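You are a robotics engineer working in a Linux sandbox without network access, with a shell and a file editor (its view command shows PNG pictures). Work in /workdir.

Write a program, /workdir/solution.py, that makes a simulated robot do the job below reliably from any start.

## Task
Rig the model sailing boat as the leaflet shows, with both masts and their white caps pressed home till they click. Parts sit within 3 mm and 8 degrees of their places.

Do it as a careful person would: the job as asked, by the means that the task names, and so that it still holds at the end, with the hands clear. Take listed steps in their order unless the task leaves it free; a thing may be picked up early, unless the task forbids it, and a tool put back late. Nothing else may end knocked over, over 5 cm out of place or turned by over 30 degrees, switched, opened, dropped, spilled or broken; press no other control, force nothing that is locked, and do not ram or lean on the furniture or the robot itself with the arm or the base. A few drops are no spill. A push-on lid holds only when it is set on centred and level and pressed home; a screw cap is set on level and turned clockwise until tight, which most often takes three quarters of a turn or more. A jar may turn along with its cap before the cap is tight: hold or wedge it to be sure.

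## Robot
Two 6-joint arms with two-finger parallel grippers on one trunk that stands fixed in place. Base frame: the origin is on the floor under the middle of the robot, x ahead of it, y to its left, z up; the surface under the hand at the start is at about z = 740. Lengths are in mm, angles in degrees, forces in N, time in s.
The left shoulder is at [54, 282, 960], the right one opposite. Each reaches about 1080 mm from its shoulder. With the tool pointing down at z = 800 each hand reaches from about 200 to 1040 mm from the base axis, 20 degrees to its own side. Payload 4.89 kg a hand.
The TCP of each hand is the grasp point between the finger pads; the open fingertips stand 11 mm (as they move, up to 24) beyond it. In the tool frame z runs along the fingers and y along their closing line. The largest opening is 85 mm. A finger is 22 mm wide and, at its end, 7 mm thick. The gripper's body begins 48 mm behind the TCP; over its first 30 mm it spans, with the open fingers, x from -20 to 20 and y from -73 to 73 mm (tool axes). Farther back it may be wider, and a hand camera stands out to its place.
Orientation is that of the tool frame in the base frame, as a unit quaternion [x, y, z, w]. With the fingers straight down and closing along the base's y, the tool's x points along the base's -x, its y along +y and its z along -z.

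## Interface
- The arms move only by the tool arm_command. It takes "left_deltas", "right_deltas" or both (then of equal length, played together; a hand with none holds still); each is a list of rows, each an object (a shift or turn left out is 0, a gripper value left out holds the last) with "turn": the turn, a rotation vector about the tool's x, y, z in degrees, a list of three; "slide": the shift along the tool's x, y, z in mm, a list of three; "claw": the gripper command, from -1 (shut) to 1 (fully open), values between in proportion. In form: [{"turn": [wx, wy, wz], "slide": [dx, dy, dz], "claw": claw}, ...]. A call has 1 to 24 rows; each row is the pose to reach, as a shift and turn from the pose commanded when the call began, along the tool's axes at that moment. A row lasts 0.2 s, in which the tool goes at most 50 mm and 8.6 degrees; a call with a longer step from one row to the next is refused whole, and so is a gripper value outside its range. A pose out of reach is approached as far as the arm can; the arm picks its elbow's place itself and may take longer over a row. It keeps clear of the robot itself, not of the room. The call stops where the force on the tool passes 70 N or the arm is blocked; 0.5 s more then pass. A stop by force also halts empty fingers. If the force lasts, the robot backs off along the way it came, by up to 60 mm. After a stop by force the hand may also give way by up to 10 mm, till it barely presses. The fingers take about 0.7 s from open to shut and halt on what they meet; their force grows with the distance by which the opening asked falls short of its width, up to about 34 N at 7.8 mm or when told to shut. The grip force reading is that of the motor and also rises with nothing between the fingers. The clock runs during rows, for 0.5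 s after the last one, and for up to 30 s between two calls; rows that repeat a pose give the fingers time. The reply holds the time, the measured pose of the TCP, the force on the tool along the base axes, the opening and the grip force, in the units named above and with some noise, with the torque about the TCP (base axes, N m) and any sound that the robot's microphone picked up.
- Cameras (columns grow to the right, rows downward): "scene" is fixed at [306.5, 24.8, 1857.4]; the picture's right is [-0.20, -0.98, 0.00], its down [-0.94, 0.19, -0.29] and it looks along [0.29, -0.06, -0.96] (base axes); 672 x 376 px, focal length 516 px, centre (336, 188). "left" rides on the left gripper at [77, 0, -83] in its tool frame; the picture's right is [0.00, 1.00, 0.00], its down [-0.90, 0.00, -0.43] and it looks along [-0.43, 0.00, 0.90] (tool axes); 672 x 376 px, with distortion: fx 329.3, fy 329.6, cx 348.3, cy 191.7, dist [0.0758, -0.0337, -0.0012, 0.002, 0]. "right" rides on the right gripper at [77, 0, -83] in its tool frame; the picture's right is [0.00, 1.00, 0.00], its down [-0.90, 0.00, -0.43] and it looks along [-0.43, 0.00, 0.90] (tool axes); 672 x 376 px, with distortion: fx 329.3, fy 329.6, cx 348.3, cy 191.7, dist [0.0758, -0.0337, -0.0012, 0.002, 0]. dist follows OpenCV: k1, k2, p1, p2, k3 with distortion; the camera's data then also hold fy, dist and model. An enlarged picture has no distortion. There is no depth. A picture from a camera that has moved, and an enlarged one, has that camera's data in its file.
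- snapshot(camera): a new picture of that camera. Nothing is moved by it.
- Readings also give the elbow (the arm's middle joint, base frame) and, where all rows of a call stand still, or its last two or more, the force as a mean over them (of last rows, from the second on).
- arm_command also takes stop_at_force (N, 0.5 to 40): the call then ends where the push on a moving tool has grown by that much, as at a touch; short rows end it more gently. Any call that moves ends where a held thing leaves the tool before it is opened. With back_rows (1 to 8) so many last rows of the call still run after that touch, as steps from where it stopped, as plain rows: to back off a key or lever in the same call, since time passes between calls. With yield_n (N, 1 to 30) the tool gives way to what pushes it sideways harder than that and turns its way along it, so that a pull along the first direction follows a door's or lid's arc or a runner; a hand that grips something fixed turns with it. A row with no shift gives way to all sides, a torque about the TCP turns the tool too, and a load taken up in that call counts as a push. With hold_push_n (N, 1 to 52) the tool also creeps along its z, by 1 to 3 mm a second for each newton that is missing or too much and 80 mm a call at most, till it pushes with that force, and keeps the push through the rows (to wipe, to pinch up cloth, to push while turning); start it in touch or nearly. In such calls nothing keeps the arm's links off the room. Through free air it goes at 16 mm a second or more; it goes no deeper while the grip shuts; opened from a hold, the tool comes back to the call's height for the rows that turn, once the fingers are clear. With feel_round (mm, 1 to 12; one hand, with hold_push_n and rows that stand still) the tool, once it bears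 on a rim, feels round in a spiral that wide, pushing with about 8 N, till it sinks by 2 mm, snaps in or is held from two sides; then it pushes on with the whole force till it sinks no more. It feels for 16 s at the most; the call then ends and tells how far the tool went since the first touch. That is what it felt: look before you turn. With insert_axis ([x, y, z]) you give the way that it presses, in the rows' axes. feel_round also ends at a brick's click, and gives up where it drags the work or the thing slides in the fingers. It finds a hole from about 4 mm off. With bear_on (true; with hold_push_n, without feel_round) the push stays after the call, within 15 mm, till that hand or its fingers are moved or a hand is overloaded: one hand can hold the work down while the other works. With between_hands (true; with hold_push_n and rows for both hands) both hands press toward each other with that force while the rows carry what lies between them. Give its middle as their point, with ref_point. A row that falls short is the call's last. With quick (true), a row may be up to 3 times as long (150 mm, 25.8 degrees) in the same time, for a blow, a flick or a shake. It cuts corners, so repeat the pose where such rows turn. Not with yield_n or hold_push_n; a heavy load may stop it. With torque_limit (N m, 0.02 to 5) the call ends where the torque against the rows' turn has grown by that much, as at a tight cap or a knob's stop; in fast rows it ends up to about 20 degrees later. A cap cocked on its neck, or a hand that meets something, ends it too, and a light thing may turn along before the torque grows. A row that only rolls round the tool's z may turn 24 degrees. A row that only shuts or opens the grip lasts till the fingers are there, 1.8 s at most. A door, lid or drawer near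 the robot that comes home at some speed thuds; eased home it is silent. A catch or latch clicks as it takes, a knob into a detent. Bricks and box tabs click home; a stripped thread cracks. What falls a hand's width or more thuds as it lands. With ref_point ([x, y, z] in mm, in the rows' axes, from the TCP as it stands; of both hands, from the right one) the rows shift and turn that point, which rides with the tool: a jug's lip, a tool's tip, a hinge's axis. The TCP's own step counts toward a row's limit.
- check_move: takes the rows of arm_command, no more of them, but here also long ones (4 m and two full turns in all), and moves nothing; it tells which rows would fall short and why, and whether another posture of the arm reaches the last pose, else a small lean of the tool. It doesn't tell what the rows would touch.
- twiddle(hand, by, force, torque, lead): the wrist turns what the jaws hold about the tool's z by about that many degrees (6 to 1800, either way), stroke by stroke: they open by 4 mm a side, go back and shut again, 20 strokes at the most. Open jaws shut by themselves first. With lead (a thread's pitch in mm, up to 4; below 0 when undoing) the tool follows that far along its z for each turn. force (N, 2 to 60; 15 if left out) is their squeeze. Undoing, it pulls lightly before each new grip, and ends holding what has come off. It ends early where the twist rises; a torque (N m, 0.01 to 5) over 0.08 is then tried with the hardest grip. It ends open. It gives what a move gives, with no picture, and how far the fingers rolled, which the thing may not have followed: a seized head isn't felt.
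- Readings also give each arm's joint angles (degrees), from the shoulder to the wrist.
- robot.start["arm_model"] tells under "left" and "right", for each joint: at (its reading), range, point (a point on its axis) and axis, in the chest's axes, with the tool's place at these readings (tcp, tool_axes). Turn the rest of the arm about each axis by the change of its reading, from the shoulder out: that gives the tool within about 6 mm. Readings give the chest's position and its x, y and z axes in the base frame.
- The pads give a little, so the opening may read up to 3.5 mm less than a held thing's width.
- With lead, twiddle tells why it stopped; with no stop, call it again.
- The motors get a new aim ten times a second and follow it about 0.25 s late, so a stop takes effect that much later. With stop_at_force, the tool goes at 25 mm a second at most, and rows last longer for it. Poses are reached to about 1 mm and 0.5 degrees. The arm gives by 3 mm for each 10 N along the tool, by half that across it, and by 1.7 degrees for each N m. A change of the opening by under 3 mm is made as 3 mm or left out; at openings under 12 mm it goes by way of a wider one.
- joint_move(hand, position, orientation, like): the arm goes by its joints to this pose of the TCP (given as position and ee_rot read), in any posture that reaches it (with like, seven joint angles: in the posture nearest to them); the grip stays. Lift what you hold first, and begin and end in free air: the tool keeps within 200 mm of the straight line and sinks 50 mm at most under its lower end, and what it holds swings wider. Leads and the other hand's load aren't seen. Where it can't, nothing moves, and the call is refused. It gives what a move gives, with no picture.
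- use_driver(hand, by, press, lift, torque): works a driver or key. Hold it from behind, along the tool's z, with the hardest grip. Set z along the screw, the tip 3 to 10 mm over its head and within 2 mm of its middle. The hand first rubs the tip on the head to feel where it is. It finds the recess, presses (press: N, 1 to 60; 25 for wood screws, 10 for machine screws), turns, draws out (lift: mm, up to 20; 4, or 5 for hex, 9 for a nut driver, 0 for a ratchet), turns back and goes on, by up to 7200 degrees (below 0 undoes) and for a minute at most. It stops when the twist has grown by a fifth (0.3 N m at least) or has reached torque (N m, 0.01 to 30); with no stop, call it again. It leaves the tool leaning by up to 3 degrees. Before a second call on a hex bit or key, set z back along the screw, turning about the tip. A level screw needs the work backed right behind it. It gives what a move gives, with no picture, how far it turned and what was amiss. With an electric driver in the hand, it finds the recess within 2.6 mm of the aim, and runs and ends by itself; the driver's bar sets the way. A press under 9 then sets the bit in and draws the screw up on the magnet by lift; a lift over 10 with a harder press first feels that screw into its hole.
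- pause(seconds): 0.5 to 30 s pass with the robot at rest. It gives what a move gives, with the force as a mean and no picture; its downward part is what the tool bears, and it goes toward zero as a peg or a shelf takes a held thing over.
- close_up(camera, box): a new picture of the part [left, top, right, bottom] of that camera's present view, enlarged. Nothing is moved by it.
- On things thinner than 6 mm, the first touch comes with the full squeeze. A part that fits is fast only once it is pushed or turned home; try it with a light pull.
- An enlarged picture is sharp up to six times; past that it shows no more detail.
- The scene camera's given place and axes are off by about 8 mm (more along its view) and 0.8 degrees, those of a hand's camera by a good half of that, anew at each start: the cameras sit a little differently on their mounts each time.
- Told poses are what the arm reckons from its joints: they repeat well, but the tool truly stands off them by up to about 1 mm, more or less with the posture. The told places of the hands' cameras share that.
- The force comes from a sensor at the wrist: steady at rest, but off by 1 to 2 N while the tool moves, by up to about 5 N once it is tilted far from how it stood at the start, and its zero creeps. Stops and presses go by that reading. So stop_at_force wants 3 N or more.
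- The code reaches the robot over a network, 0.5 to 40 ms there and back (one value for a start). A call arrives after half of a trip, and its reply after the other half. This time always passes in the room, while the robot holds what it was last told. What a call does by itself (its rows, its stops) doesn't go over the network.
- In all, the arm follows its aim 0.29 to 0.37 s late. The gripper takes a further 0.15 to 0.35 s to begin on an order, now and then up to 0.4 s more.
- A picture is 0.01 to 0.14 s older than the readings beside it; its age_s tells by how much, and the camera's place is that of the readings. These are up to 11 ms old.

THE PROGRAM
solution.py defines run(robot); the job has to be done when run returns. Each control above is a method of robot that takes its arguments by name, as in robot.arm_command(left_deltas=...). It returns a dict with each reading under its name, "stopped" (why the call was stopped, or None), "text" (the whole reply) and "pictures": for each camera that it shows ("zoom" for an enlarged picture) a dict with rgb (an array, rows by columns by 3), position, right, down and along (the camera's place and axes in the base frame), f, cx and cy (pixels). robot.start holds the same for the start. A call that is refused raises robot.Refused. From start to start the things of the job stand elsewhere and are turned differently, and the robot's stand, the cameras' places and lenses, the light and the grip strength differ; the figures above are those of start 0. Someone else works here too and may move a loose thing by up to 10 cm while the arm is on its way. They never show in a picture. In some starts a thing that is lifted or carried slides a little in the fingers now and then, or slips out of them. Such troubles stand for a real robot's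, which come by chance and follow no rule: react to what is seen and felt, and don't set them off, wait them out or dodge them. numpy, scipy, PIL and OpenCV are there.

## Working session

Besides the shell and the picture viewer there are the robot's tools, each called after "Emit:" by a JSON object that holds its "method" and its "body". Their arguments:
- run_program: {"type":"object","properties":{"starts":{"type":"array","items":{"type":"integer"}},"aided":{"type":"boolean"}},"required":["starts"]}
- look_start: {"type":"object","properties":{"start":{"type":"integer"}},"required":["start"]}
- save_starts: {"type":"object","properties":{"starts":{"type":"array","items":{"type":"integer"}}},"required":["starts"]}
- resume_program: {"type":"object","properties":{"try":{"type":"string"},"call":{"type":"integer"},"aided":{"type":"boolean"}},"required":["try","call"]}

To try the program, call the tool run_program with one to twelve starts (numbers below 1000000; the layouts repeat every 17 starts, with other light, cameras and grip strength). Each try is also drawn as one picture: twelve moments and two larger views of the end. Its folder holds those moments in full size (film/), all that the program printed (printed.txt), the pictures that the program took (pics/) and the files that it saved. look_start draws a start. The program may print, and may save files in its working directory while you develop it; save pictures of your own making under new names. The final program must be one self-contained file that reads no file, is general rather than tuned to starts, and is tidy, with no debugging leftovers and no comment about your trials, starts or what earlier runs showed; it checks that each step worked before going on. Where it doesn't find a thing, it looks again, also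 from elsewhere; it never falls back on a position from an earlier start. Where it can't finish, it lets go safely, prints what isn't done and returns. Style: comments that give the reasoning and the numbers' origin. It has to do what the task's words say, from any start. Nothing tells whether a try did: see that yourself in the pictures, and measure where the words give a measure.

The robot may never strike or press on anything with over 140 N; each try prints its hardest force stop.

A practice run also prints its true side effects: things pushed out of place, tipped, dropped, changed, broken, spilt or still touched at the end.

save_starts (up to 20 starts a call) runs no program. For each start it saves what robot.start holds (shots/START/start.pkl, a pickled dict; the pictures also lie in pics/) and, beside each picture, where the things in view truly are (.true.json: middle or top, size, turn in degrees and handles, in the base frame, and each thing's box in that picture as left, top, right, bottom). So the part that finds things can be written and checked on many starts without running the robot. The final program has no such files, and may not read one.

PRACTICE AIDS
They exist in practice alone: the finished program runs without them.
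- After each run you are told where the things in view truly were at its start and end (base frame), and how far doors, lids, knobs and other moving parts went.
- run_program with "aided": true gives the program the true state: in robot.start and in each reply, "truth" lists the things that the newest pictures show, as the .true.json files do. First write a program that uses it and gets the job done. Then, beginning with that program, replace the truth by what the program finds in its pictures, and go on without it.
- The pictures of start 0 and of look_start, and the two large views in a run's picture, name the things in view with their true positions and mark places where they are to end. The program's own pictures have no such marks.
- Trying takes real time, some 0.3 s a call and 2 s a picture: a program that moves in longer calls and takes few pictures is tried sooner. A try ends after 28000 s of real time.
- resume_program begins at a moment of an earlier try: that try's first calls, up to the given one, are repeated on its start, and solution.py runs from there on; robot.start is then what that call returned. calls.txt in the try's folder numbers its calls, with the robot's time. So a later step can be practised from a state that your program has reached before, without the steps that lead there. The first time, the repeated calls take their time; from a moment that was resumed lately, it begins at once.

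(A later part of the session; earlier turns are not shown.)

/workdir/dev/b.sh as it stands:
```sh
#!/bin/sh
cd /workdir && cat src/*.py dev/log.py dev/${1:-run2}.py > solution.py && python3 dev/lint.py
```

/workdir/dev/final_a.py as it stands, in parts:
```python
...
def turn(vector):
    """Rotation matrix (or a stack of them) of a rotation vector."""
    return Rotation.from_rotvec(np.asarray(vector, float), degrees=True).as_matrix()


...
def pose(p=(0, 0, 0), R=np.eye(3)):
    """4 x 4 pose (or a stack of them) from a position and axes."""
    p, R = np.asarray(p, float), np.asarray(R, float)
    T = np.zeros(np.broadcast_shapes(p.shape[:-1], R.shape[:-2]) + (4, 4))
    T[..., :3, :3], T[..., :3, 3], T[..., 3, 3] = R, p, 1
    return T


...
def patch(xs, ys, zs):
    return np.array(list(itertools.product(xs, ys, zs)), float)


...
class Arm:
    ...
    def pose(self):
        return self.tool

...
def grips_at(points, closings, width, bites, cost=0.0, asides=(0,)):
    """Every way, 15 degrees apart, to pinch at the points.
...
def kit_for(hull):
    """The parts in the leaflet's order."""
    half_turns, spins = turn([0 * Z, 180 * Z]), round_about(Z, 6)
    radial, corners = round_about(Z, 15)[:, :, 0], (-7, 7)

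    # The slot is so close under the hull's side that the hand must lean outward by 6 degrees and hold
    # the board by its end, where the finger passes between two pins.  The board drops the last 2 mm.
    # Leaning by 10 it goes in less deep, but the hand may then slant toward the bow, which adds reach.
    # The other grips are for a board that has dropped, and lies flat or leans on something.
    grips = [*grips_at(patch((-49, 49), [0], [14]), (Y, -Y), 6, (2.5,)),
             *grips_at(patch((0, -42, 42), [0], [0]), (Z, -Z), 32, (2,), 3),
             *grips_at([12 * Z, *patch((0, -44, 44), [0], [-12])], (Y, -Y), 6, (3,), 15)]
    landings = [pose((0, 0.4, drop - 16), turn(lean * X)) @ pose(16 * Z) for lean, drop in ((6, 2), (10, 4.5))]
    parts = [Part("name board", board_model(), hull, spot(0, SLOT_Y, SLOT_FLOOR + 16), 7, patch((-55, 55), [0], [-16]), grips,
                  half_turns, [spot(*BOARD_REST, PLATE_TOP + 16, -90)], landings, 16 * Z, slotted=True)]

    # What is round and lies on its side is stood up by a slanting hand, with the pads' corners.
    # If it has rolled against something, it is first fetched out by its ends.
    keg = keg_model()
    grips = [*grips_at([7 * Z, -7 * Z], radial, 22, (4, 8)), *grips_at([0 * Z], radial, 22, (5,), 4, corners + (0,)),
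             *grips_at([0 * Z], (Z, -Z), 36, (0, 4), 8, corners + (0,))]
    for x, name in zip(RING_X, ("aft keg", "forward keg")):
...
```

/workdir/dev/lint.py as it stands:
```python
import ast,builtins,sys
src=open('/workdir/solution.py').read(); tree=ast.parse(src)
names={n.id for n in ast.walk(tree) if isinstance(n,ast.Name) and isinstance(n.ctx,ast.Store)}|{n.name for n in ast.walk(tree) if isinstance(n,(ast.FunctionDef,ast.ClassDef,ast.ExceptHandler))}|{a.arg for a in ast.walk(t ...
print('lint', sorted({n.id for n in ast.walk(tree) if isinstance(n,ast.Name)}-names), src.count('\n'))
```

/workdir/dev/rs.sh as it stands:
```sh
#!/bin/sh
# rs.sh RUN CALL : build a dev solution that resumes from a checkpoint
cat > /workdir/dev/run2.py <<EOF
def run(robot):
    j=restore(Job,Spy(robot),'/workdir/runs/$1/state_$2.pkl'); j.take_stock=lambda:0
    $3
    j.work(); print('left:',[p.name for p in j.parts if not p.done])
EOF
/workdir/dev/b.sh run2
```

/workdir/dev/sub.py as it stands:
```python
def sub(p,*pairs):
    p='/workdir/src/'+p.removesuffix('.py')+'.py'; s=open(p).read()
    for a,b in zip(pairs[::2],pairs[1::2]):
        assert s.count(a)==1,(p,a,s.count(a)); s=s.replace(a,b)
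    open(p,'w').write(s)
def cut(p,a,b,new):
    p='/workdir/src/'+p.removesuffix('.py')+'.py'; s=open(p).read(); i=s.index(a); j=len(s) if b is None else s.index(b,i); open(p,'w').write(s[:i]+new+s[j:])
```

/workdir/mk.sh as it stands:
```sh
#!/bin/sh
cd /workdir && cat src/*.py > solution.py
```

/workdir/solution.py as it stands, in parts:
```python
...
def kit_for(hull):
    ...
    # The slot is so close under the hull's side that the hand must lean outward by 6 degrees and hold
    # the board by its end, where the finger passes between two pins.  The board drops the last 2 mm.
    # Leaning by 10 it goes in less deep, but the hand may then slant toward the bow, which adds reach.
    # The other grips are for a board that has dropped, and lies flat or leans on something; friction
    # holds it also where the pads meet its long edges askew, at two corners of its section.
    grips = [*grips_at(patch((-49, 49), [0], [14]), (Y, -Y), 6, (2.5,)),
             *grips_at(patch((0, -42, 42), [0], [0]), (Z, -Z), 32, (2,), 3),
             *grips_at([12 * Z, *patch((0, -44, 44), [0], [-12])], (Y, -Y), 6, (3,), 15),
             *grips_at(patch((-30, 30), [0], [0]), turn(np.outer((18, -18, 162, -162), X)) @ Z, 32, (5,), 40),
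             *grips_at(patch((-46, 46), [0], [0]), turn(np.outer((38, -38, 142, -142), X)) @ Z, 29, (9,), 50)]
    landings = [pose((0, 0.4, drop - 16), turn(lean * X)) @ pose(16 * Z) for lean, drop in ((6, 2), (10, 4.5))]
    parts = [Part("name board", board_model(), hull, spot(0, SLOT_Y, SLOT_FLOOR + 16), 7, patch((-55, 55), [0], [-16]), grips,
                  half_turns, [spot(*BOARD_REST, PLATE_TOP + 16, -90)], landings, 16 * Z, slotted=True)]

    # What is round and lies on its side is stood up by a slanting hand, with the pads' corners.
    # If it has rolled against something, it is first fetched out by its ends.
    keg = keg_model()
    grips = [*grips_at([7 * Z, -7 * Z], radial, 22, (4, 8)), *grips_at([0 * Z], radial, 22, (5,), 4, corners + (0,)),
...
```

Emit:
{"method": "resume_program", "body": {"try": "039_start24", "call": 308}}

```text
start 24: the program ran to its end; ended at 1320 s after 320 calls; force stops 0; side effects: none; picture: runs/045_start24/film.png
truly, at the start (base frame, mm): model boat hull middle [657.0, -71.0, 790.0], turned -93.0 degrees; hiking pole middle [836.0, 353.0, 763.0], turned -88.0 degrees; hiking pole middle [816.0, 318.0, 763.0], turned -90.0 degrees; hiking pole middle [816.0, 286.0, 763.0], turned -90.0 degrees; hiking pole middle [816.0, 254.0, 763.0], turned -90.0 degrees; hiking pole middle [816.0, 222.0, 763.0], turned -90.0 degrees; hiking pole middle [816.0, 190.0, 763.0], turned -90.0 degrees; thwart middle [865.0, 101.0, 761.0], turned -90.0 degrees; thwart middle [865.0, 45.0, 761.0], turned -90.0 degrees; thwart middle [865.0, -11.0, 761.0], turned -90.0 degrees; water keg middle [780.0, -26.0, 758.0], turned -51.0 degrees; water keg middle [879.0, -350.0, 758.0], turned -87.0 degrees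; name board middle [865.0, -215.0, 764.0], turned -90.0 degrees; steering oar middle [620.0, -434.0, 782.0], turned -90.0 degrees; mainsail middle [871.0, -524.0, 776.0], turned 49.0 degrees; foresail middle [679.0, -437.0, 761.0], turned 10.0 degrees
truly, at the end (base frame, mm): model boat hull middle [657.0, -71.0, 790.0], turned -93.0 degrees; hiking pole middle [836.0, 353.0, 763.0], turned -88.0 degrees; hiking pole middle [816.0, 318.0, 763.0], turned -90.0 degrees; hiking pole middle [816.0, 286.0, 763.0], turned -90.0 degrees; hiking pole middle [816.0, 254.0, 763.0], turned -90.0 degrees; hiking pole middle [816.0, 222.0, 763.0], turned -90.0 degrees; hiking pole middle [816.0, 190.0, 763.0], turned -90.0 degrees; thwart middle [865.0, 101.0, 761.0], turned -90.0 degrees; thwart middle [865.0, 45.0, 761.0], turned -90.0 degrees; thwart middle [865.0, -11.0, 761.0], turned -90.0 degrees; water keg middle [780.0, -26.0, 758.0], turned -51.0 degrees; water keg middle [879.0, -350.0, 758.0], turned -87.0 degrees; name board middle [673.0, -126.0, 814.0], turned -91.0 degrees; steering oar middle [620.0, -434.0, 782.0], turned -90.0 degrees; mainsail middle [871.0, -524.0, 776.0], turned 49.0 degrees; foresail middle [679.0, -437.0, 761.0], turned 10.0 degrees
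advance: the fingers met something on their way to the name board
advance: the fingers met something on their way to the name board
advance: the fingers met something on their way to the name board
advance: the fingers met something on their way to the name board
advance: the fingers met something on their way to the name board
advance: the fingers met something on their way to the name board
advance: the fingers met something on their way to the name board
advance: the fingers met something on their way to the name board
left: ['name board', 'aft keg', 'forward keg', 'orange thwart', 'green thwart', 'yellow thwart', 'pole 1', 'pole 2', 'pole 3', 'pole 4', 'pole 5', 'pole 6', 'steering oar', 'mainsail', 'foresail', "mainsail's cap", "foresail's cap"]
```

```bash
cd /workdir; grep -v "ink\|short\|cand" runs/045_start24/log.txt | head -24 | cut -c1-150
```

```text
   #323  [673.0, -81.0, 839.9] F[0.1, -0.1, 1.1] o34.4 F by as much as was asked; the commanded pose now lies on th
!! #323 advance: the fingers met something on their way to the name board
  hull [662.5 -69.5 740.8] yaw -93.1 tilt 0.1
== recovered call 333 t=682
   #343  [673.5, -81.3, 840.1] F[-0.2, 0.7, 1.4] o34.4 F by as much as was asked; the commanded pose now lies on th
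!! #343 advance: the fingers met something on their way to the name board
  hull [662.6 -69.2 740.6] yaw -93.0 tilt 0.2
== recovered call 353 t=739
   #411  [671.6, -80.2, 834.9] F[-1.9, 1.5, -0.6] o34.0 F by as much as was asked; the commanded pose now lies on th
!! #411 advance: the fingers met something on their way to the name board
  hull [662.4 -69.5 740.8] yaw -93.0 tilt 0.2
== recovered call 421 t=869
   #431  [671.4, -81.2, 837.0] F[-1.2, 0.7, 0.4] o34.0 F by as much as was asked; the commanded pose now lies on th
!! #431 advance: the fingers met something on their way to the name board
  hull [662.6 -69.8 740.9] yaw -93.0 tilt 0.1
== recovered call 441 t=925
   #507  [673.6, -80.4, 840.0] F[-0.7, 0.8, 1.8] o34.4 F by as much as was asked; the commanded pose now lies on th
!! #507 advance: the fingers met something on their way to the name board
  hull [662.8 -69.7 741.1] yaw -93.1 tilt 0.1
== recovered call 517 t=1069
   #526  [673.0, -80.6, 839.7] F[-0.1, 0.1, 1.2] o34.4 F by as much as was asked; the commanded pose now lies on th
!! #526 advance: the fingers met something on their way to the name board
  hull [662.8 -69.7 740.6] yaw -93.0 tilt 0.0
== recovered call 536 t=1123
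```

```bash
cd /workdir/dev && cat > e.py <<'EOF'
from sub import *
cut('e_scene', '''    # The other grips are for a board that has dropped''', '''    grips = [*grips_at(patch((-49, 49)''', '''    # The other grips are for a board that has dropped, and lies flat or leans on something.
''')
cut('e_scene', ''',
             *grips_at(patch((-30, 30), [0], [0]), turn(''', '''
    landings = [pose((0, 0.4''', ']')
EOF
python3 e.py; cd ..; ./mk.sh; diff dev/final_a.py solution.py; grep "^== \|^!!\|DROP" runs/039_start21/log.txt | sed -n 10,22p | cut -c1-80; dev/rs.sh 039_start21 423 "p=[p for p in j.parts if p.name=='pole 3'][0]; p.tries=10; j.next_part=lambda f=j.next_part: None if p.done or p.tries>=16 else f()"
```

```text
663a664,666
>         if colour == "white":           # in the shade it takes on the colour of the 60 mm round it
>             window = int(30 * self.f / max(self.eye[2] - TABLE, 100)) | 1
>             saturation -= np.clip(cv2.blur(saturation, (window, window)) - 0.65, 0, saturation)
2398a2402
>             part.tries += 1         # searching the whole table is slow, so it counts double
!! #215 advance: drop
== recovered call 231 t=469
== green thwart done=True call 267 t=526
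DROP yellow thwart #277 [723.52 182.79 897.43] 0.0
!! #277 advance: drop
== recovered call 302 t=588
== yellow thwart done=True call 339 t=653
== pole 1 done=True call 364 t=703
== pole 2 done=True call 387 t=744
DROP pole 3 #398 [664.42 339.89 913.23] 0.0
!! #398 advance: drop
== recovered call 423 t=807
!! #521 advance: the pole 3 was not found
lint [] 2675
```

Emit:
{"method": "resume_program", "body": {"try": "039_start21", "call": 423}}

```text
start 21: the program ran to its end; ended at 1178 s after 229 calls; force stops 0; side effects: none; picture: runs/046_start21/film.png
truly, at the start (base frame, mm): model boat hull middle [527.0, 206.0, 790.0], turned -79.0 degrees; hiking pole middle [788.0, 507.0, 763.0], turned -87.0 degrees; hiking pole middle [766.0, 468.0, 763.0], turned -90.0 degrees; hiking pole middle [766.0, 436.0, 763.0], turned -90.0 degrees; hiking pole middle [766.0, 404.0, 763.0], turned -90.0 degrees; hiking pole middle [766.0, 372.0, 763.0], turned -90.0 degrees; hiking pole middle [766.0, 340.0, 763.0], turned -90.0 degrees; thwart middle [815.0, 251.0, 761.0], turned -90.0 degrees; thwart middle [815.0, 195.0, 761.0], turned -90.0 degrees; thwart middle [817.0, 152.0, 761.0], turned -91.0 degrees; water keg middle [897.0, 352.0, 758.0], turned 106.0 degrees; water keg middle [818.0, 89.0, 766.0], turned 180.0 degrees; name board middle [815.0, -65.0, 764.0], turned -90.0 degrees; steering oar middle [570.0, -284.0, 782.0], turned -90.0 degrees; mainsail middle [888.0, -252.0, 746.0], turned -62.0 degrees; foresail middle [481.0, -140.0, 746.0], turned 0.0 degrees
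truly, at the end (base frame, mm): model boat hull middle [527.0, 206.0, 790.0], turned -79.0 degrees; hiking pole middle [788.0, 507.0, 763.0], turned -87.0 degrees; hiking pole middle [767.0, 471.0, 763.0], turned -94.0 degrees; hiking pole middle [768.0, 445.0, 763.0], turned -101.0 degrees; hiking pole middle [548.0, 246.0, 830.0], turned 101.0 degrees; hiking pole middle [554.0, 215.0, 830.0], turned -78.0 degrees; hiking pole middle [562.0, 184.0, 830.0], turned -78.0 degrees; thwart middle [561.0, 61.0, 828.0], turned 102.0 degrees; thwart middle [544.0, 144.0, 828.0], turned -78.0 degrees; thwart middle [490.0, 409.0, 828.0], turned -79.0 degrees; water keg middle [499.0, 370.0, 821.0], turned -9.0 degrees; water keg middle [553.0, 102.0, 821.0], turned 50.0 degrees; name board middle [466.0, 196.0, 776.0], turned -79.0 degrees; steering oar middle [570.0, -284.0, 782.0], turned -90.0 degrees; mainsail middle [888.0, -252.0, 746.0], turned -62.0 degrees; foresail middle [481.0, -140.0, 746.0], turned 0.0 degrees
left: ['pole 4', 'pole 5', 'pole 6', 'steering oar', 'mainsail', 'foresail', "mainsail's cap", "foresail's cap"]
```

```bash
cd /workdir; grep -v "ink\|short\|line" runs/046_start21/log.txt | cut -c1-120 | awk 'NR<=22 || /^==|^!!|plan/' | head -40
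```

```text
  cand pole 3 v0-1  [0.09] [615.5 305.2 752.6] yaw -82.1 tilt 42.0 0.5s
  cand pole 3 v0-1 any [0.48] [604.  236.1 761.9] yaw -166.4 tilt 125.6 1.8s
  cand pole 3 v2-4 any [0.54 0.52] [708.3 433.  773.3] yaw -106.5 tilt 75.9 3.3s
  cand pole 3 v5-6  [0.44 0.15] [707.9 432.9 773.9] yaw -106.1 tilt 76.2 0.8s
  cand pole 3 v5-6 any [0.62 0.62 0.58] [768.6 445.9 756.5] yaw 145.6 tilt 81.1 2.4s
  cand pole 3 v7-8  [0.22] [768.7 444.9 754.3] yaw 169.2 tilt 89.5 0.3s
  cand pole 3 v7-8 any [0.64 0.61 0.56] [760.1 443.4 757.2] yaw 149.3 tilt 115.9 1.5s
  cand pole 3 v9-10  [0.46 0.24] [743.2 446.1 760.4] yaw 137.8 tilt 135.6 0.3s
  cand pole 3 v9-10 any [0.55 0.57 0.47] [769.7 443.7 754.2] yaw -4.6 tilt 85.0 1.5s
  cand pole 3 v11-12  [0.37 0.37 0.27] [837.3 434.2 830.3] yaw -99.9 tilt 151.8 0.3s
  cand pole 3 v11-12 any [0.5  0.51 0.48] [798.5 427.6 787.1] yaw 38.5 tilt 65.3 1.6s
  cand pole 3 v13-14  [0.42] [798.4 426.6 789.2] yaw 35.2 tilt 65.9 0.4s
  cand pole 3 v13-14 any [0.41 0.51 0.48] [798.6 425.  791.7] yaw 36.3 tilt 64.1 1.9s
  cand pole 3 v15-34 any [0.44 0.37] [789.1 -22.3 805.3] yaw 50.4 tilt 115.2 5.6s
  cand pole 3 v35-36  [0.36 0.34 0.31] [779.1 -72.4 803.4] yaw 51.5 tilt 121.4 0.4s
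  cand pole 3 v35-36 any [0.44 0.45 0.45] [809.3 -55.  772.9] yaw 18.2 tilt 120.1 2.0s
  cand pole 3 v37-38  [0.49 0.17] [635.5  73.8 758.3] yaw 12.2 tilt 51.8 0.4s
  cand pole 3 v37-38 any [0.35 0.19] [628.9 108.7 759.8] yaw -148.7 tilt 50.3 2.3s
  cand pole 3 v39-58 any [0.55 0.45 0.15] [653.4 444.  780.8] yaw 56.4 tilt 103.5 6.0s
  cand pole 3 v59-60  [0.46] [653.1 443.5 778.9] yaw 60.1 tilt 103.6 0.3s
  cand pole 3 v59-60 any [0.46 0.54 0.42] [653.1 443.5 778.9] yaw 60.1 tilt 103.6 1.6s
  cand pole 3 v61-62  [0.5  0.49 0.43] [754.  446.4 755.8] yaw -5.4 tilt 79.5 0.4s
 plan pole 3 cost 14 0s left pt [ 0. 40.  0.] w11 c1 tilt 46  left pt [ 0. 40.  0.] w11 c1 tilt 0
== pole 3 done=True call 618 t=1116
!! #652 left: ['pole 4', 'pole 5', 'pole 6', 'steering oar', 'mainsail', 'foresail', "mainsail's cap", "foresail's cap"]
```

```bash
cd /workdir && ./mk.sh && python3 dev/lint.py && cp solution.py dev/final_b.py && md5sum solution.py && tail -8 solution.py
```

```text
lint [] 2576
f92d66e424e22d34ea1527b8085f98b5  solution.py
        self.attempt(self.park)


def run(robot):
    job = Job(robot)
    job.work()
    left = [part.name for part in job.parts if not part.done]
    print("Not done: " + ", ".join(left) if left else "The boat is rigged.")
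```

Emit:
{"method": "run_program", "body": {"starts": [101,112,113,114,115,116,117,118,119,120,121,122]}}

```text
start 101: the program ran to its end; ended at 1060 s after 565 calls; force stops 0; side effects: none; picture: runs/047_start101/film.png
truly, at the start (base frame, mm): model boat hull middle [608.0, 27.0, 790.0], turned -90.0 degrees; hiking pole middle [766.0, 450.0, 763.0], turned -90.0 degrees; hiking pole middle [766.0, 418.0, 763.0], turned -90.0 degrees; hiking pole middle [766.0, 386.0, 763.0], turned -90.0 degrees; hiking pole middle [766.0, 354.0, 763.0], turned -90.0 degrees; hiking pole middle [766.0, 322.0, 763.0], turned -90.0 degrees; hiking pole middle [766.0, 290.0, 763.0], turned -90.0 degrees; thwart middle [817.0, 194.0, 761.0], turned -79.0 degrees; thwart middle [815.0, 145.0, 761.0], turned -90.0 degrees; thwart middle [818.0, 84.0, 761.0], turned -89.0 degrees; water keg middle [718.0, -75.0, 758.0], turned -141.0 degrees; water keg middle [726.0, 160.0, 758.0], turned -129.0 degrees; name board middle [815.0, -115.0, 764.0], turned -90.0 degrees; steering oar middle [570.0, -334.0, 782.0], turned -90.0 degrees; mainsail middle [887.0, -305.0, 748.0], turned -33.0 degrees; foresail middle [656.0, -345.0, 837.0], turned -90.0 degrees
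truly, at the end (base frame, mm): model boat hull middle [608.0, 27.0, 790.0], turned -90.0 degrees; hiking pole middle [642.0, 157.0, 830.0], turned -91.0 degrees; hiking pole middle [640.0, 126.0, 830.0], turned -90.0 degrees; hiking pole middle [637.0, 94.0, 830.0], turned -91.0 degrees; hiking pole middle [637.0, 62.0, 830.0], turned -91.0 degrees; hiking pole middle [637.0, 29.0, 830.0], turned -90.0 degrees; hiking pole middle [638.0, -3.0, 830.0], turned -90.0 degrees; thwart middle [612.0, -123.0, 828.0], turned -90.0 degrees; thwart middle [613.0, -37.0, 828.0], turned -90.0 degrees; thwart middle [614.0, 233.0, 828.0], turned -90.0 degrees; water keg middle [614.0, 193.0, 821.0], turned -21.0 degrees; water keg middle [613.0, -81.0, 821.0], turned 96.0 degrees; name board middle [547.0, 28.0, 776.0], turned -90.0 degrees; steering oar middle [615.0, 285.0, 832.0], turned -90.0 degrees; mainsail middle [579.0, 22.0, 905.0], turned -91.0 degrees; foresail middle [591.0, -84.0, 890.0], turned -91.0 degrees
The boat is rigged.

start 112: the program ran to its end; ended at 1052 s after 550 calls; force stops 0; side effects: none; picture: runs/047_start112/film.png
truly, at the start (base frame, mm): model boat hull middle [675.0, 66.0, 790.0], turned 90.0 degrees; hiking pole middle [533.0, -350.0, 763.0], turned 90.0 degrees; hiking pole middle [533.0, -318.0, 763.0], turned 90.0 degrees; hiking pole middle [533.0, -286.0, 763.0], turned 90.0 degrees; hiking pole middle [533.0, -254.0, 763.0], turned 90.0 degrees; hiking pole middle [533.0, -222.0, 763.0], turned 90.0 degrees; hiking pole middle [533.0, -190.0, 763.0], turned 90.0 degrees; thwart middle [480.0, -91.0, 761.0], turned 94.0 degrees; thwart middle [485.0, -45.0, 761.0], turned 90.0 degrees; thwart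 middle [484.0, 51.0, 751.0], turned 93.0 degrees; water keg middle [543.0, 200.0, 758.0], turned -30.0 degrees; water keg middle [379.0, 311.0, 758.0], turned -109.0 degrees; name board middle [485.0, 215.0, 764.0], turned 90.0 degrees; steering oar middle [730.0, 434.0, 782.0], turned 90.0 degrees; mainsail middle [496.0, 446.0, 773.0], turned 70.0 degrees; foresail middle [644.0, 445.0, 837.0], turned 90.0 degrees
truly, at the end (base frame, mm): model boat hull middle [675.0, 66.0, 790.0], turned 90.0 degrees; hiking pole middle [642.0, -65.0, 830.0], turned 90.0 degrees; hiking pole middle [644.0, -33.0, 830.0], turned 90.0 degrees; hiking pole middle [646.0, -1.0, 830.0], turned 90.0 degrees; hiking pole middle [646.0, 31.0, 830.0], turned 90.0 degrees; hiking pole middle [647.0, 63.0, 830.0], turned 90.0 degrees; hiking pole middle [645.0, 95.0, 830.0], turned 90.0 degrees; thwart middle [670.0, 215.0, 828.0], turned 90.0 degrees; thwart middle [670.0, 130.0, 828.0], turned 90.0 degrees; thwart middle [670.0, -141.0, 828.0], turned -90.0 degrees; water keg middle [670.0, -100.0, 821.0], turned 8.0 degrees; water keg middle [670.0, 173.0, 821.0], turned 174.0 degrees; name board middle [737.0, 64.0, 776.0], turned 90.0 degrees; steering oar middle [670.0, -192.0, 832.0], turned 90.0 degrees; mainsail middle [706.0, 71.0, 905.0], turned 91.0 degrees; foresail middle [693.0, 177.0, 890.0], turned 91.0 degrees
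The boat is rigged.

start 113: the program ran to its end; ended at 1294 s after 651 calls; force stops 0; side effects: none; picture: runs/047_start113/film.png
truly, at the start (base frame, mm): model boat hull middle [856.0, -25.0, 790.0], turned 91.0 degrees; hiking pole middle [683.0, -400.0, 763.0], turned 90.0 degrees; hiking pole middle [683.0, -368.0, 763.0], turned 90.0 degrees; hiking pole middle [683.0, -336.0, 763.0], turned 90.0 degrees; hiking pole middle [683.0, -304.0, 763.0], turned 90.0 degrees; hiking pole middle [683.0, -272.0, 763.0], turned 90.0 degrees; hiking pole middle [680.0, -237.0, 763.0], turned 90.0 degrees; thwart middle [629.0, -139.0, 761.0], turned 88.0 degrees; thwart middle [635.0, -95.0, 761.0], turned 90.0 degrees; thwart middle [635.0, -39.0, 761.0], turned 90.0 degrees; water keg middle [728.0, -99.0, 758.0], turned -55.0 degrees; water keg middle [563.0, -289.0, 758.0], turned 158.0 degrees; name board middle [635.0, 165.0, 764.0], turned 90.0 degrees; steering oar middle [880.0, 384.0, 782.0], turned 90.0 degrees; mainsail middle [667.0, 373.0, 851.0], turned 90.0 degrees; foresail middle [1052.0, 379.0, 746.0], turned -140.0 degrees
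truly, at the end (base frame, mm): model boat hull middle [784.0, 31.0, 790.0], turned 94.0 degrees; hiking pole middle [761.0, -102.0, 830.0], turned 95.0 degrees; hiking pole middle [761.0, -70.0, 830.0], turned 94.0 degrees; hiking pole middle [761.0, -38.0, 830.0], turned 94.0 degrees; hiking pole middle [758.0, -6.0, 830.0], turned 94.0 degrees; hiking pole middle [756.0, 26.0, 830.0], turned 94.0 degrees; hiking pole middle [752.0, 58.0, 830.0], turned 94.0 degrees; thwart middle [768.0, 179.0, 828.0], turned 95.0 degrees; thwart middle [774.0, 94.0, 828.0], turned 94.0 degrees; thwart middle [795.0, -176.0, 828.0], turned 94.0 degrees; water keg middle [771.0, 137.0, 821.0], turned -50.0 degrees; water keg middle [792.0, -135.0, 821.0], turned -106.0 degrees; name board middle [845.0, 35.0, 776.0], turned 94.0 degrees; steering oar middle [799.0, -227.0, 832.0], turned 94.0 degrees; mainsail middle [814.0, 38.0, 905.0], turned 95.0 degrees; foresail middle [794.0, 143.0, 890.0], turned 95.0 degrees
The boat is rigged.

start 114: the program ran to its end; ended at 1042 s after 554 calls; force stops 0; side effects: none; picture: runs/047_start114/film.png
truly, at the start (base frame, mm): model boat hull middle [662.0, 24.0, 790.0], turned -92.0 degrees; hiking pole middle [821.0, 460.0, 763.0], turned -94.0 degrees; hiking pole middle [816.0, 418.0, 763.0], turned -90.0 degrees; hiking pole middle [816.0, 386.0, 763.0], turned -90.0 degrees; hiking pole middle [816.0, 354.0, 763.0], turned -90.0 degrees; hiking pole middle [816.0, 322.0, 763.0], turned -90.0 degrees; hiking pole middle [816.0, 290.0, 763.0], turned -90.0 degrees; thwart middle [862.0, 196.0, 761.0], turned -92.0 degrees; thwart middle [865.0, 145.0, 761.0], turned -90.0 degrees; thwart middle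 [865.0, 59.0, 757.0], turned -86.0 degrees; water keg middle [785.0, 157.0, 758.0], turned 123.0 degrees; water keg middle [783.0, 108.0, 758.0], turned -15.0 degrees; name board middle [865.0, -115.0, 764.0], turned -90.0 degrees; steering oar middle [620.0, -334.0, 782.0], turned -90.0 degrees; mainsail middle [927.0, -320.0, 750.0], turned 160.0 degrees; foresail middle [839.0, -451.0, 757.0], turned 124.0 degrees
truly, at the end (base frame, mm): model boat hull middle [662.0, 24.0, 790.0], turned -92.0 degrees; hiking pole middle [700.0, 153.0, 830.0], turned -93.0 degrees; hiking pole middle [696.0, 121.0, 830.0], turned -92.0 degrees; hiking pole middle [694.0, 90.0, 830.0], turned -92.0 degrees; hiking pole middle [691.0, 58.0, 830.0], turned -92.0 degrees; hiking pole middle [691.0, 25.0, 830.0], turned -92.0 degrees; hiking pole middle [691.0, -6.0, 830.0], turned -92.0 degrees; thwart middle [662.0, -125.0, 828.0], turned -92.0 degrees; thwart middle [665.0, -40.0, 828.0], turned -92.0 degrees; thwart middle [674.0, 230.0, 828.0], turned -92.0 degrees; water keg middle [673.0, 189.0, 821.0], turned 23.0 degrees; water keg middle [663.0, -83.0, 821.0], turned 64.0 degrees; name board middle [601.0, 28.0, 776.0], turned -92.0 degrees; steering oar middle [676.0, 282.0, 832.0], turned -92.0 degrees; mainsail middle [632.0, 20.0, 905.0], turned -92.0 degrees; foresail middle [640.0, -87.0, 890.0], turned -92.0 degrees
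The boat is rigged.

start 115: the program ran to its end; ended at 1060 s after 566 calls; force stops 0; side effects: none; picture: runs/047_start115/film.png
truly, at the start (base frame, mm): model boat hull middle [603.0, 43.0, 790.0], turned -91.0 degrees; hiking pole middle [766.0, 450.0, 763.0], turned -90.0 degrees; hiking pole middle [766.0, 418.0, 763.0], turned -90.0 degrees; hiking pole middle [766.0, 386.0, 763.0], turned -90.0 degrees; hiking pole middle [766.0, 354.0, 763.0], turned -90.0 degrees; hiking pole middle [766.0, 322.0, 763.0], turned -90.0 degrees; hiking pole middle [771.0, 280.0, 763.0], turned -90.0 degrees; thwart middle [815.0, 201.0, 761.0], turned -90.0 degrees; thwart middle [813.0, 159.0, 761.0], turned -91.0 degrees; thwart middle [815.0, 89.0, 761.0], turned -90.0 degrees; water keg middle [848.0, -135.0, 766.0], turned 5.0 degrees; water keg middle [745.0, 110.0, 758.0], turned 68.0 degrees; name board middle [815.0, -115.0, 764.0], turned -90.0 degrees; steering oar middle [570.0, -334.0, 782.0], turned -90.0 degrees; mainsail middle [848.0, -320.0, 750.0], turned 166.0 degrees; foresail middle [764.0, -461.0, 746.0], turned 128.0 degrees
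truly, at the end (base frame, mm): model boat hull middle [603.0, 43.0, 790.0], turned -91.0 degrees; hiking pole middle [638.0, 174.0, 830.0], turned -90.0 degrees; hiking pole middle [635.0, 141.0, 830.0], turned -91.0 degrees; hiking pole middle [633.0, 110.0, 830.0], turned -91.0 degrees; hiking pole middle [632.0, 78.0, 830.0], turned -91.0 degrees; hiking pole middle [632.0, 46.0, 830.0], turned -91.0 degrees; hiking pole middle [633.0, 14.0, 830.0], turned -91.0 degrees; thwart middle [607.0, -106.0, 828.0], turned -90.0 degrees; thwart middle [608.0, -21.0, 828.0], turned -90.0 degrees; thwart middle [610.0, 250.0, 828.0], turned -91.0 degrees; water keg middle [608.0, -64.0, 821.0], turned 60.0 degrees; water keg middle [610.0, 208.0, 821.0], turned 69.0 degrees; name board middle [542.0, 45.0, 776.0], turned -90.0 degrees; steering oar middle [611.0, 301.0, 832.0], turned -91.0 degrees; mainsail middle [574.0, 39.0, 905.0], turned -91.0 degrees; foresail middle [585.0, -68.0, 890.0], turned -91.0 degrees
The boat is rigged.

start 116: the program ran to its end; ended at 1219 s after 644 calls; force stops 0; side effects: none; picture: runs/047_start116/film.png
truly, at the start (base frame, mm): model boat hull middle [568.0, -91.0, 790.0], turned -89.0 degrees; hiking pole middle [702.0, 359.0, 763.0], turned -87.0 degrees; hiking pole middle [716.0, 318.0, 763.0], turned -90.0 degrees; hiking pole middle [716.0, 286.0, 763.0], turned -90.0 degrees; hiking pole middle [716.0, 254.0, 763.0], turned -90.0 degrees; hiking pole middle [716.0, 222.0, 763.0], turned -90.0 degrees; hiking pole middle [716.0, 190.0, 763.0], turned -90.0 degrees; thwart middle [765.0, 101.0, 761.0], turned -90.0 degrees; thwart middle [764.0, 35.0, 761.0], turned -88.0 degrees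; thwart middle [765.0, -11.0, 761.0], turned -90.0 degrees; water keg middle [694.0, -208.0, 758.0], turned 122.0 degrees; water keg middle [677.0, -366.0, 758.0], turned -116.0 degrees; name board middle [765.0, -215.0, 764.0], turned -90.0 degrees; steering oar middle [520.0, -434.0, 782.0], turned -90.0 degrees; mainsail middle [860.0, -497.0, 747.0], turned -110.0 degrees; foresail middle [473.0, -472.0, 748.0], turned -106.0 degrees
truly, at the end (base frame, mm): model boat hull middle [568.0, -91.0, 790.0], turned -89.0 degrees; hiking pole middle [598.0, 41.0, 830.0], turned -88.0 degrees; hiking pole middle [596.0, 9.0, 830.0], turned -88.0 degrees; hiking pole middle [596.0, -23.0, 830.0], turned -88.0 degrees; hiking pole middle [596.0, -55.0, 830.0], turned -89.0 degrees; hiking pole middle [597.0, -87.0, 830.0], turned -89.0 degrees; hiking pole middle [599.0, -119.0, 830.0], turned -89.0 degrees; thwart middle [577.0, -240.0, 828.0], turned -88.0 degrees; thwart middle [575.0, -155.0, 828.0], turned -88.0 degrees; thwart middle [567.0, 116.0, 828.0], turned -89.0 degrees; water keg middle [576.0, -197.0, 821.0], turned 129.0 degrees; water keg middle [569.0, 75.0, 821.0], turned 36.0 degrees; name board middle [506.0, -91.0, 776.0], turned -89.0 degrees; steering oar middle [566.0, 167.0, 832.0], turned -89.0 degrees; mainsail middle [537.0, -97.0, 905.0], turned -88.0 degrees; foresail middle [553.0, -202.0, 890.0], turned -88.0 degrees
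advance: the right arm was stopped on its way
The boat is rigged.

start 117: the program ran to its end; ended at 1061 s after 549 calls; force stops 0; side effects: none; picture: runs/047_start117/film.png
truly, at the start (base frame, mm): model boat hull middle [531.0, 72.0, 790.0], turned -89.0 degrees; hiking pole middle [716.0, 450.0, 763.0], turned -90.0 degrees; hiking pole middle [716.0, 418.0, 763.0], turned -90.0 degrees; hiking pole middle [716.0, 386.0, 763.0], turned -90.0 degrees; hiking pole middle [716.0, 354.0, 763.0], turned -90.0 degrees; hiking pole middle [716.0, 322.0, 763.0], turned -90.0 degrees; hiking pole middle [716.0, 290.0, 763.0], turned -90.0 degrees; thwart middle [770.0, 174.0, 761.0], turned -93.0 degrees; thwart middle [763.0, 131.0, 761.0], turned -91.0 degrees; thwart middle [765.0, 89.0, 761.0], turned -90.0 degrees; water keg middle [645.0, -47.0, 758.0], turned -136.0 degrees; water keg middle [837.0, -298.0, 758.0], turned -109.0 degrees; name board middle [765.0, -115.0, 764.0], turned -90.0 degrees; steering oar middle [520.0, -334.0, 782.0], turned -90.0 degrees; mainsail middle [733.0, -323.0, 851.0], turned -90.0 degrees; foresail middle [606.0, -345.0, 837.0], turned -90.0 degrees
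truly, at the end (base frame, mm): model boat hull middle [532.0, 72.0, 790.0], turned -89.0 degrees; hiking pole middle [562.0, 204.0, 830.0], turned -89.0 degrees; hiking pole middle [560.0, 172.0, 830.0], turned -89.0 degrees; hiking pole middle [559.0, 140.0, 830.0], turned -89.0 degrees; hiking pole middle [559.0, 108.0, 830.0], turned -89.0 degrees; hiking pole middle [560.0, 75.0, 830.0], turned -88.0 degrees; hiking pole middle [562.0, 44.0, 830.0], turned -89.0 degrees; thwart middle [539.0, -76.0, 828.0], turned 91.0 degrees; thwart middle [538.0, 8.0, 828.0], turned -89.0 degrees; thwart middle [533.0, 279.0, 828.0], turned -89.0 degrees; water keg middle [539.0, -35.0, 821.0], turned -104.0 degrees; water keg middle [533.0, 238.0, 821.0], turned 2.0 degrees; name board middle [470.0, 72.0, 776.0], turned -89.0 degrees; steering oar middle [532.0, 330.0, 832.0], turned -89.0 degrees; mainsail middle [501.0, 67.0, 905.0], turned -88.0 degrees; foresail middle [516.0, -40.0, 890.0], turned -89.0 degrees
advance: the name board is not where it was
The boat is rigged.

start 118: the program ran to its end; ended at 1075 s after 567 calls; force stops 0; side effects: none; picture: runs/047_start118/film.png
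truly, at the start (base frame, mm): model boat hull middle [608.0, 27.0, 790.0], turned -90.0 degrees; hiking pole middle [766.0, 450.0, 763.0], turned -90.0 degrees; hiking pole middle [766.0, 418.0, 763.0], turned -90.0 degrees; hiking pole middle [766.0, 386.0, 763.0], turned -90.0 degrees; hiking pole middle [766.0, 354.0, 763.0], turned -90.0 degrees; hiking pole middle [766.0, 322.0, 763.0], turned -90.0 degrees; hiking pole middle [766.0, 290.0, 763.0], turned -90.0 degrees; thwart middle [817.0, 194.0, 761.0], turned -79.0 degrees; thwart middle [815.0, 145.0, 761.0], turned -90.0 degrees; thwart middle [818.0, 84.0, 761.0], turned -89.0 degrees; water keg middle [718.0, -75.0, 758.0], turned -141.0 degrees; water keg middle [726.0, 160.0, 758.0], turned -129.0 degrees; name board middle [815.0, -115.0, 764.0], turned -90.0 degrees; steering oar middle [570.0, -334.0, 782.0], turned -90.0 degrees; mainsail middle [887.0, -305.0, 748.0], turned -33.0 degrees; foresail middle [656.0, -345.0, 837.0], turned -90.0 degrees
truly, at the end (base frame, mm): model boat hull middle [608.0, 27.0, 790.0], turned -90.0 degrees; hiking pole middle [642.0, 158.0, 830.0], turned -90.0 degrees; hiking pole middle [639.0, 125.0, 830.0], turned -90.0 degrees; hiking pole middle [637.0, 93.0, 830.0], turned -90.0 degrees; hiking pole middle [636.0, 61.0, 830.0], turned -90.0 degrees; hiking pole middle [637.0, 29.0, 830.0], turned -90.0 degrees; hiking pole middle [638.0, -2.0, 830.0], turned -90.0 degrees; thwart middle [613.0, -122.0, 828.0], turned -90.0 degrees; thwart middle [613.0, -38.0, 828.0], turned -90.0 degrees; thwart middle [614.0, 233.0, 828.0], turned -90.0 degrees; water keg middle [612.0, -80.0, 821.0], turned -78.0 degrees; water keg middle [614.0, 192.0, 821.0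], turned -175.0 degrees; name board middle [546.0, 28.0, 776.0], turned -90.0 degrees; steering oar middle [614.0, 285.0, 832.0], turned -90.0 degrees; mainsail middle [579.0, 22.0, 905.0], turned -91.0 degrees; foresail middle [591.0, -84.0, 890.0], turned -91.0 degrees
The boat is rigged.

start 119: the program ran to its end; ended at 1043 s after 547 calls; force stops 0; side effects: none; picture: runs/047_start119/film.png
truly, at the start (base frame, mm): model boat hull middle [575.0, -16.0, 790.0], turned -90.0 degrees; hiking pole middle [716.0, 400.0, 763.0], turned -90.0 degrees; hiking pole middle [716.0, 368.0, 763.0], turned -90.0 degrees; hiking pole middle [716.0, 336.0, 763.0], turned -90.0 degrees; hiking pole middle [716.0, 304.0, 763.0], turned -90.0 degrees; hiking pole middle [716.0, 272.0, 763.0], turned -90.0 degrees; hiking pole middle [716.0, 240.0, 763.0], turned -90.0 degrees; thwart middle [763.0, 146.0, 761.0], turned -85.0 degrees; thwart middle [765.0, 95.0, 761.0], turned -90.0 degrees; thwart middle [762.0, 47.0, 761.0], turned -91.0 degrees; water keg middle [693.0, -142.0, 751.0], turned 88.0 degrees; water keg middle [726.0, -213.0, 766.0], turned 154.0 degrees; name board middle [765.0, -165.0, 764.0], turned -90.0 degrees; steering oar middle [520.0, -384.0, 782.0], turned -90.0 degrees; mainsail middle [777.0, -371.0, 750.0], turned 179.0 degrees; foresail middle [606.0, -395.0, 837.0], turned -90.0 degrees
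truly, at the end (base frame, mm): model boat hull middle [575.0, -16.0, 790.0], turned -90.0 degrees; hiking pole middle [609.0, 114.0, 830.0], turned -91.0 degrees; hiking pole middle [606.0, 83.0, 830.0], turned -91.0 degrees; hiking pole middle [604.0, 51.0, 830.0], turned -90.0 degrees; hiking pole middle [603.0, 19.0, 830.0], turned -91.0 degrees; hiking pole middle [604.0, -14.0, 830.0], turned -90.0 degrees; hiking pole middle [605.0, -46.0, 830.0], turned -90.0 degrees; thwart middle [580.0, -165.0, 828.0], turned -90.0 degrees; thwart middle [580.0, -80.0, 828.0], turned -90.0 degrees; thwart middle [580.0, 191.0, 828.0], turned -90.0 degrees; water keg middle [580.0, -123.0, 821.0], turned -137.0 degrees; water keg middle [580.0, 150.0, 821.0], turned 5.0 degrees; name board middle [513.0, -15.0, 776.0], turned -90.0 degrees; steering oar middle [580.0, 242.0, 832.0], turned -90.0 degrees; mainsail middle [545.0, -21.0, 905.0], turned -90.0 degrees; foresail middle [558.0, -127.0, 890.0], turned -91.0 degrees
The boat is rigged.

start 120: the program ran to its end; ended at 1379 s after 671 calls; force stops 0; side effects: none; picture: runs/047_start120/film.png
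truly, at the start (base frame, mm): model boat hull middle [908.0, -16.0, 790.0], turned 94.0 degrees; hiking pole middle [751.0, -453.0, 763.0], turned 88.0 degrees; hiking pole middle [733.0, -418.0, 763.0], turned 90.0 degrees; hiking pole middle [733.0, -386.0, 763.0], turned 90.0 degrees; hiking pole middle [733.0, -354.0, 763.0], turned 90.0 degrees; hiking pole middle [733.0, -322.0, 763.0], turned 90.0 degrees; hiking pole middle [733.0, -290.0, 763.0], turned 90.0 degrees; thwart middle [687.0, -200.0, 761.0], turned 89.0 degrees; thwart middle [685.0, -145.0, 761.0], turned 90.0 degrees; thwart middle [685.0, -89.0, 761.0], turned 90.0 degrees; water keg middle [780.0, -146.0, 758.0], turned 173.0 degrees; water keg middle [763.0, 247.0, 758.0], turned -26.0 degrees; name board middle [685.0, 115.0, 764.0], turned 90.0 degrees; steering oar middle [930.0, 334.0, 782.0], turned 90.0 degrees; mainsail middle [595.0, 287.0, 746.0], turned -38.0 degrees; foresail middle [732.0, 414.0, 776.0], turned -171.0 degrees
truly, at the end (base frame, mm): model boat hull middle [827.0, 42.0, 790.0], turned 98.0 degrees; hiking pole middle [813.0, -93.0, 830.0], turned 98.0 degrees; hiking pole middle [810.0, -61.0, 830.0], turned 99.0 degrees; hiking pole middle [808.0, -28.0, 830.0], turned 98.0 degrees; hiking pole middle [804.0, 3.0, 830.0], turned 99.0 degrees; hiking pole middle [800.0, 35.0, 830.0], turned 98.0 degrees; hiking pole middle [794.0, 66.0, 830.0], turned 98.0 degrees; thwart middle [802.0, 189.0, 828.0], turned 98.0 degrees; thwart middle [814.0, 104.0, 828.0], turned 98.0 degrees; thwart middle [851.0, -164.0, 828.0], turned 98.0 degrees; water keg middle [807.0, 147.0, 821.0], turned -88.0 degrees; water keg middle [845.0, -124.0, 821.0], turned 167.0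 degrees; name board middle [889.0, 49.0, 776.0], turned 98.0 degrees; steering oar middle [858.0, -214.0, 832.0], turned 98.0 degrees; mainsail middle [856.0, 50.0, 905.0], turned 98.0 degrees; foresail middle [830.0, 154.0, 890.0], turned 98.0 degrees
The boat is rigged.

start 121: the program ran to its end; ended at 1144 s after 591 calls; force stops 0; side effects: none; picture: runs/047_start121/film.png
truly, at the start (base frame, mm): model boat hull middle [627.0, 67.0, 790.0], turned -88.0 degrees; hiking pole middle [791.0, 506.0, 763.0], turned -87.0 degrees; hiking pole middle [766.0, 468.0, 763.0], turned -90.0 degrees; hiking pole middle [766.0, 436.0, 763.0], turned -90.0 degrees; hiking pole middle [766.0, 404.0, 763.0], turned -90.0 degrees; hiking pole middle [766.0, 372.0, 763.0], turned -90.0 degrees; hiking pole middle [766.0, 340.0, 763.0], turned -90.0 degrees; thwart middle [808.0, 242.0, 761.0], turned -90.0 degrees; thwart middle [815.0, 195.0, 761.0], turned -90.0 degrees; thwart middle [815.0, 139.0, 761.0], turned -90.0 degrees; water keg middle [777.0, -26.0, 766.0], turned 104.0 degrees; water keg middle [761.0, -74.0, 758.0], turned 173.0 degrees; name board middle [815.0, -65.0, 764.0], turned -90.0 degrees; steering oar middle [570.0, -284.0, 782.0], turned -90.0 degrees; mainsail middle [867.0, -256.0, 750.0], turned 173.0 degrees; foresail middle [656.0, -295.0, 837.0], turned -90.0 degrees
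truly, at the end (base frame, mm): model boat hull middle [627.0, 67.0, 790.0], turned -88.0 degrees; hiking pole middle [657.0, 200.0, 830.0], turned -88.0 degrees; hiking pole middle [655.0, 167.0, 830.0], turned -88.0 degrees; hiking pole middle [654.0, 135.0, 830.0], turned -89.0 degrees; hiking pole middle [654.0, 103.0, 830.0], turned -88.0 degrees; hiking pole middle [655.0, 71.0, 830.0], turned -88.0 degrees; hiking pole middle [657.0, 39.0, 830.0], turned -89.0 degrees; thwart middle [636.0, -81.0, 828.0], turned -89.0 degrees; thwart middle [634.0, 4.0, 828.0], turned -88.0 degrees; thwart middle [626.0, 274.0, 828.0], turned -88.0 degrees; water keg middle [635.0, -39.0, 821.0], turned -29.0 degrees; water keg middle [627.0, 233.0, 821.0], turned 4.0 degrees; name board middle [565.0, 67.0, 776.0], turned -88.0 degrees; steering oar middle [625.0, 325.0, 832.0], turned -88.0 degrees; mainsail middle [597.0, 62.0, 905.0], turned -89.0 degrees; foresail middle [613.0, -44.0, 890.0], turned -89.0 degrees
advance: the name board is not where it was
The boat is rigged.

start 122: the program ran to its end; ended at 1527 s after 727 calls; force stops 0; side effects: wfeeder perch was pushed out of place; wfeeder basin was pushed out of place; wfeeder leaflet was pushed out of place; picture: runs/047_start122/film.png
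truly, at the start (base frame, mm): model boat hull middle [916.0, -91.0, 790.0], turned -79.0 degrees; hiking pole middle [685.0, -508.0, 763.0], turned 93.0 degrees; hiking pole middle [684.0, -468.0, 763.0], turned 90.0 degrees; hiking pole middle [684.0, -436.0, 763.0], turned 90.0 degrees; hiking pole middle [684.0, -404.0, 763.0], turned 90.0 degrees; hiking pole middle [684.0, -372.0, 763.0], turned 90.0 degrees; hiking pole middle [684.0, -340.0, 763.0], turned 90.0 degrees; thwart middle [637.0, -239.0, 761.0], turned 88.0 degrees; thwart middle [635.0, -195.0, 761.0], turned 90.0 degrees; thwart middle [633.0, -133.0, 761.0], turned 89.0 degrees; water keg middle [769.0, 146.0, 758.0], turned 6.0 degrees; water keg middle [733.0, -294.0, 758.0], turned -23.0 degrees; name board middle [635.0, 65.0, 764.0], turned 90.0 degrees; steering oar middle [880.0, 284.0, 782.0], turned 90.0 degrees; mainsail middle [667.0, 273.0, 851.0], turned 90.0 degrees; foresail middle [794.0, 295.0, 837.0], turned 90.0 degrees
truly, at the end (base frame, mm): model boat hull middle [846.0, -131.0, 790.0], turned -83.0 degrees; hiking pole middle [864.0, 3.0, 830.0], turned -83.0 degrees; hiking pole middle [866.0, -30.0, 830.0], turned -84.0 degrees; hiking pole middle [879.0, -156.0, 830.0], turned -84.0 degrees; hiking pole middle [867.0, -61.0, 830.0], turned -83.0 degrees; hiking pole middle [871.0, -93.0, 830.0], turned -83.0 degrees; hiking pole middle [874.0, -125.0, 830.0], turned -83.0 degrees; thwart middle [868.0, -279.0, 828.0], turned -83.0 degrees; thwart middle [859.0, -194.0, 828.0], turned 96.0 degrees; thwart middle [828.0, 75.0, 828.0], turned -83.0 degrees; water keg middle [833.0, 35.0, 821.0], turned -88.0 degrees; water keg middle [864.0, -237.0, 821.0],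 turned 7.0 degrees; name board middle [785.0, -138.0, 776.0], turned -83.0 degrees; steering oar middle [822.0, 126.0, 832.0], turned -83.0 degrees; mainsail middle [818.0, -139.0, 905.0], turned -85.0 degrees; foresail middle [841.0, -244.0, 890.0], turned -83.0 degrees
advance: the fingers met something on their way to the mainsail's cap
The boat is rigged.
```

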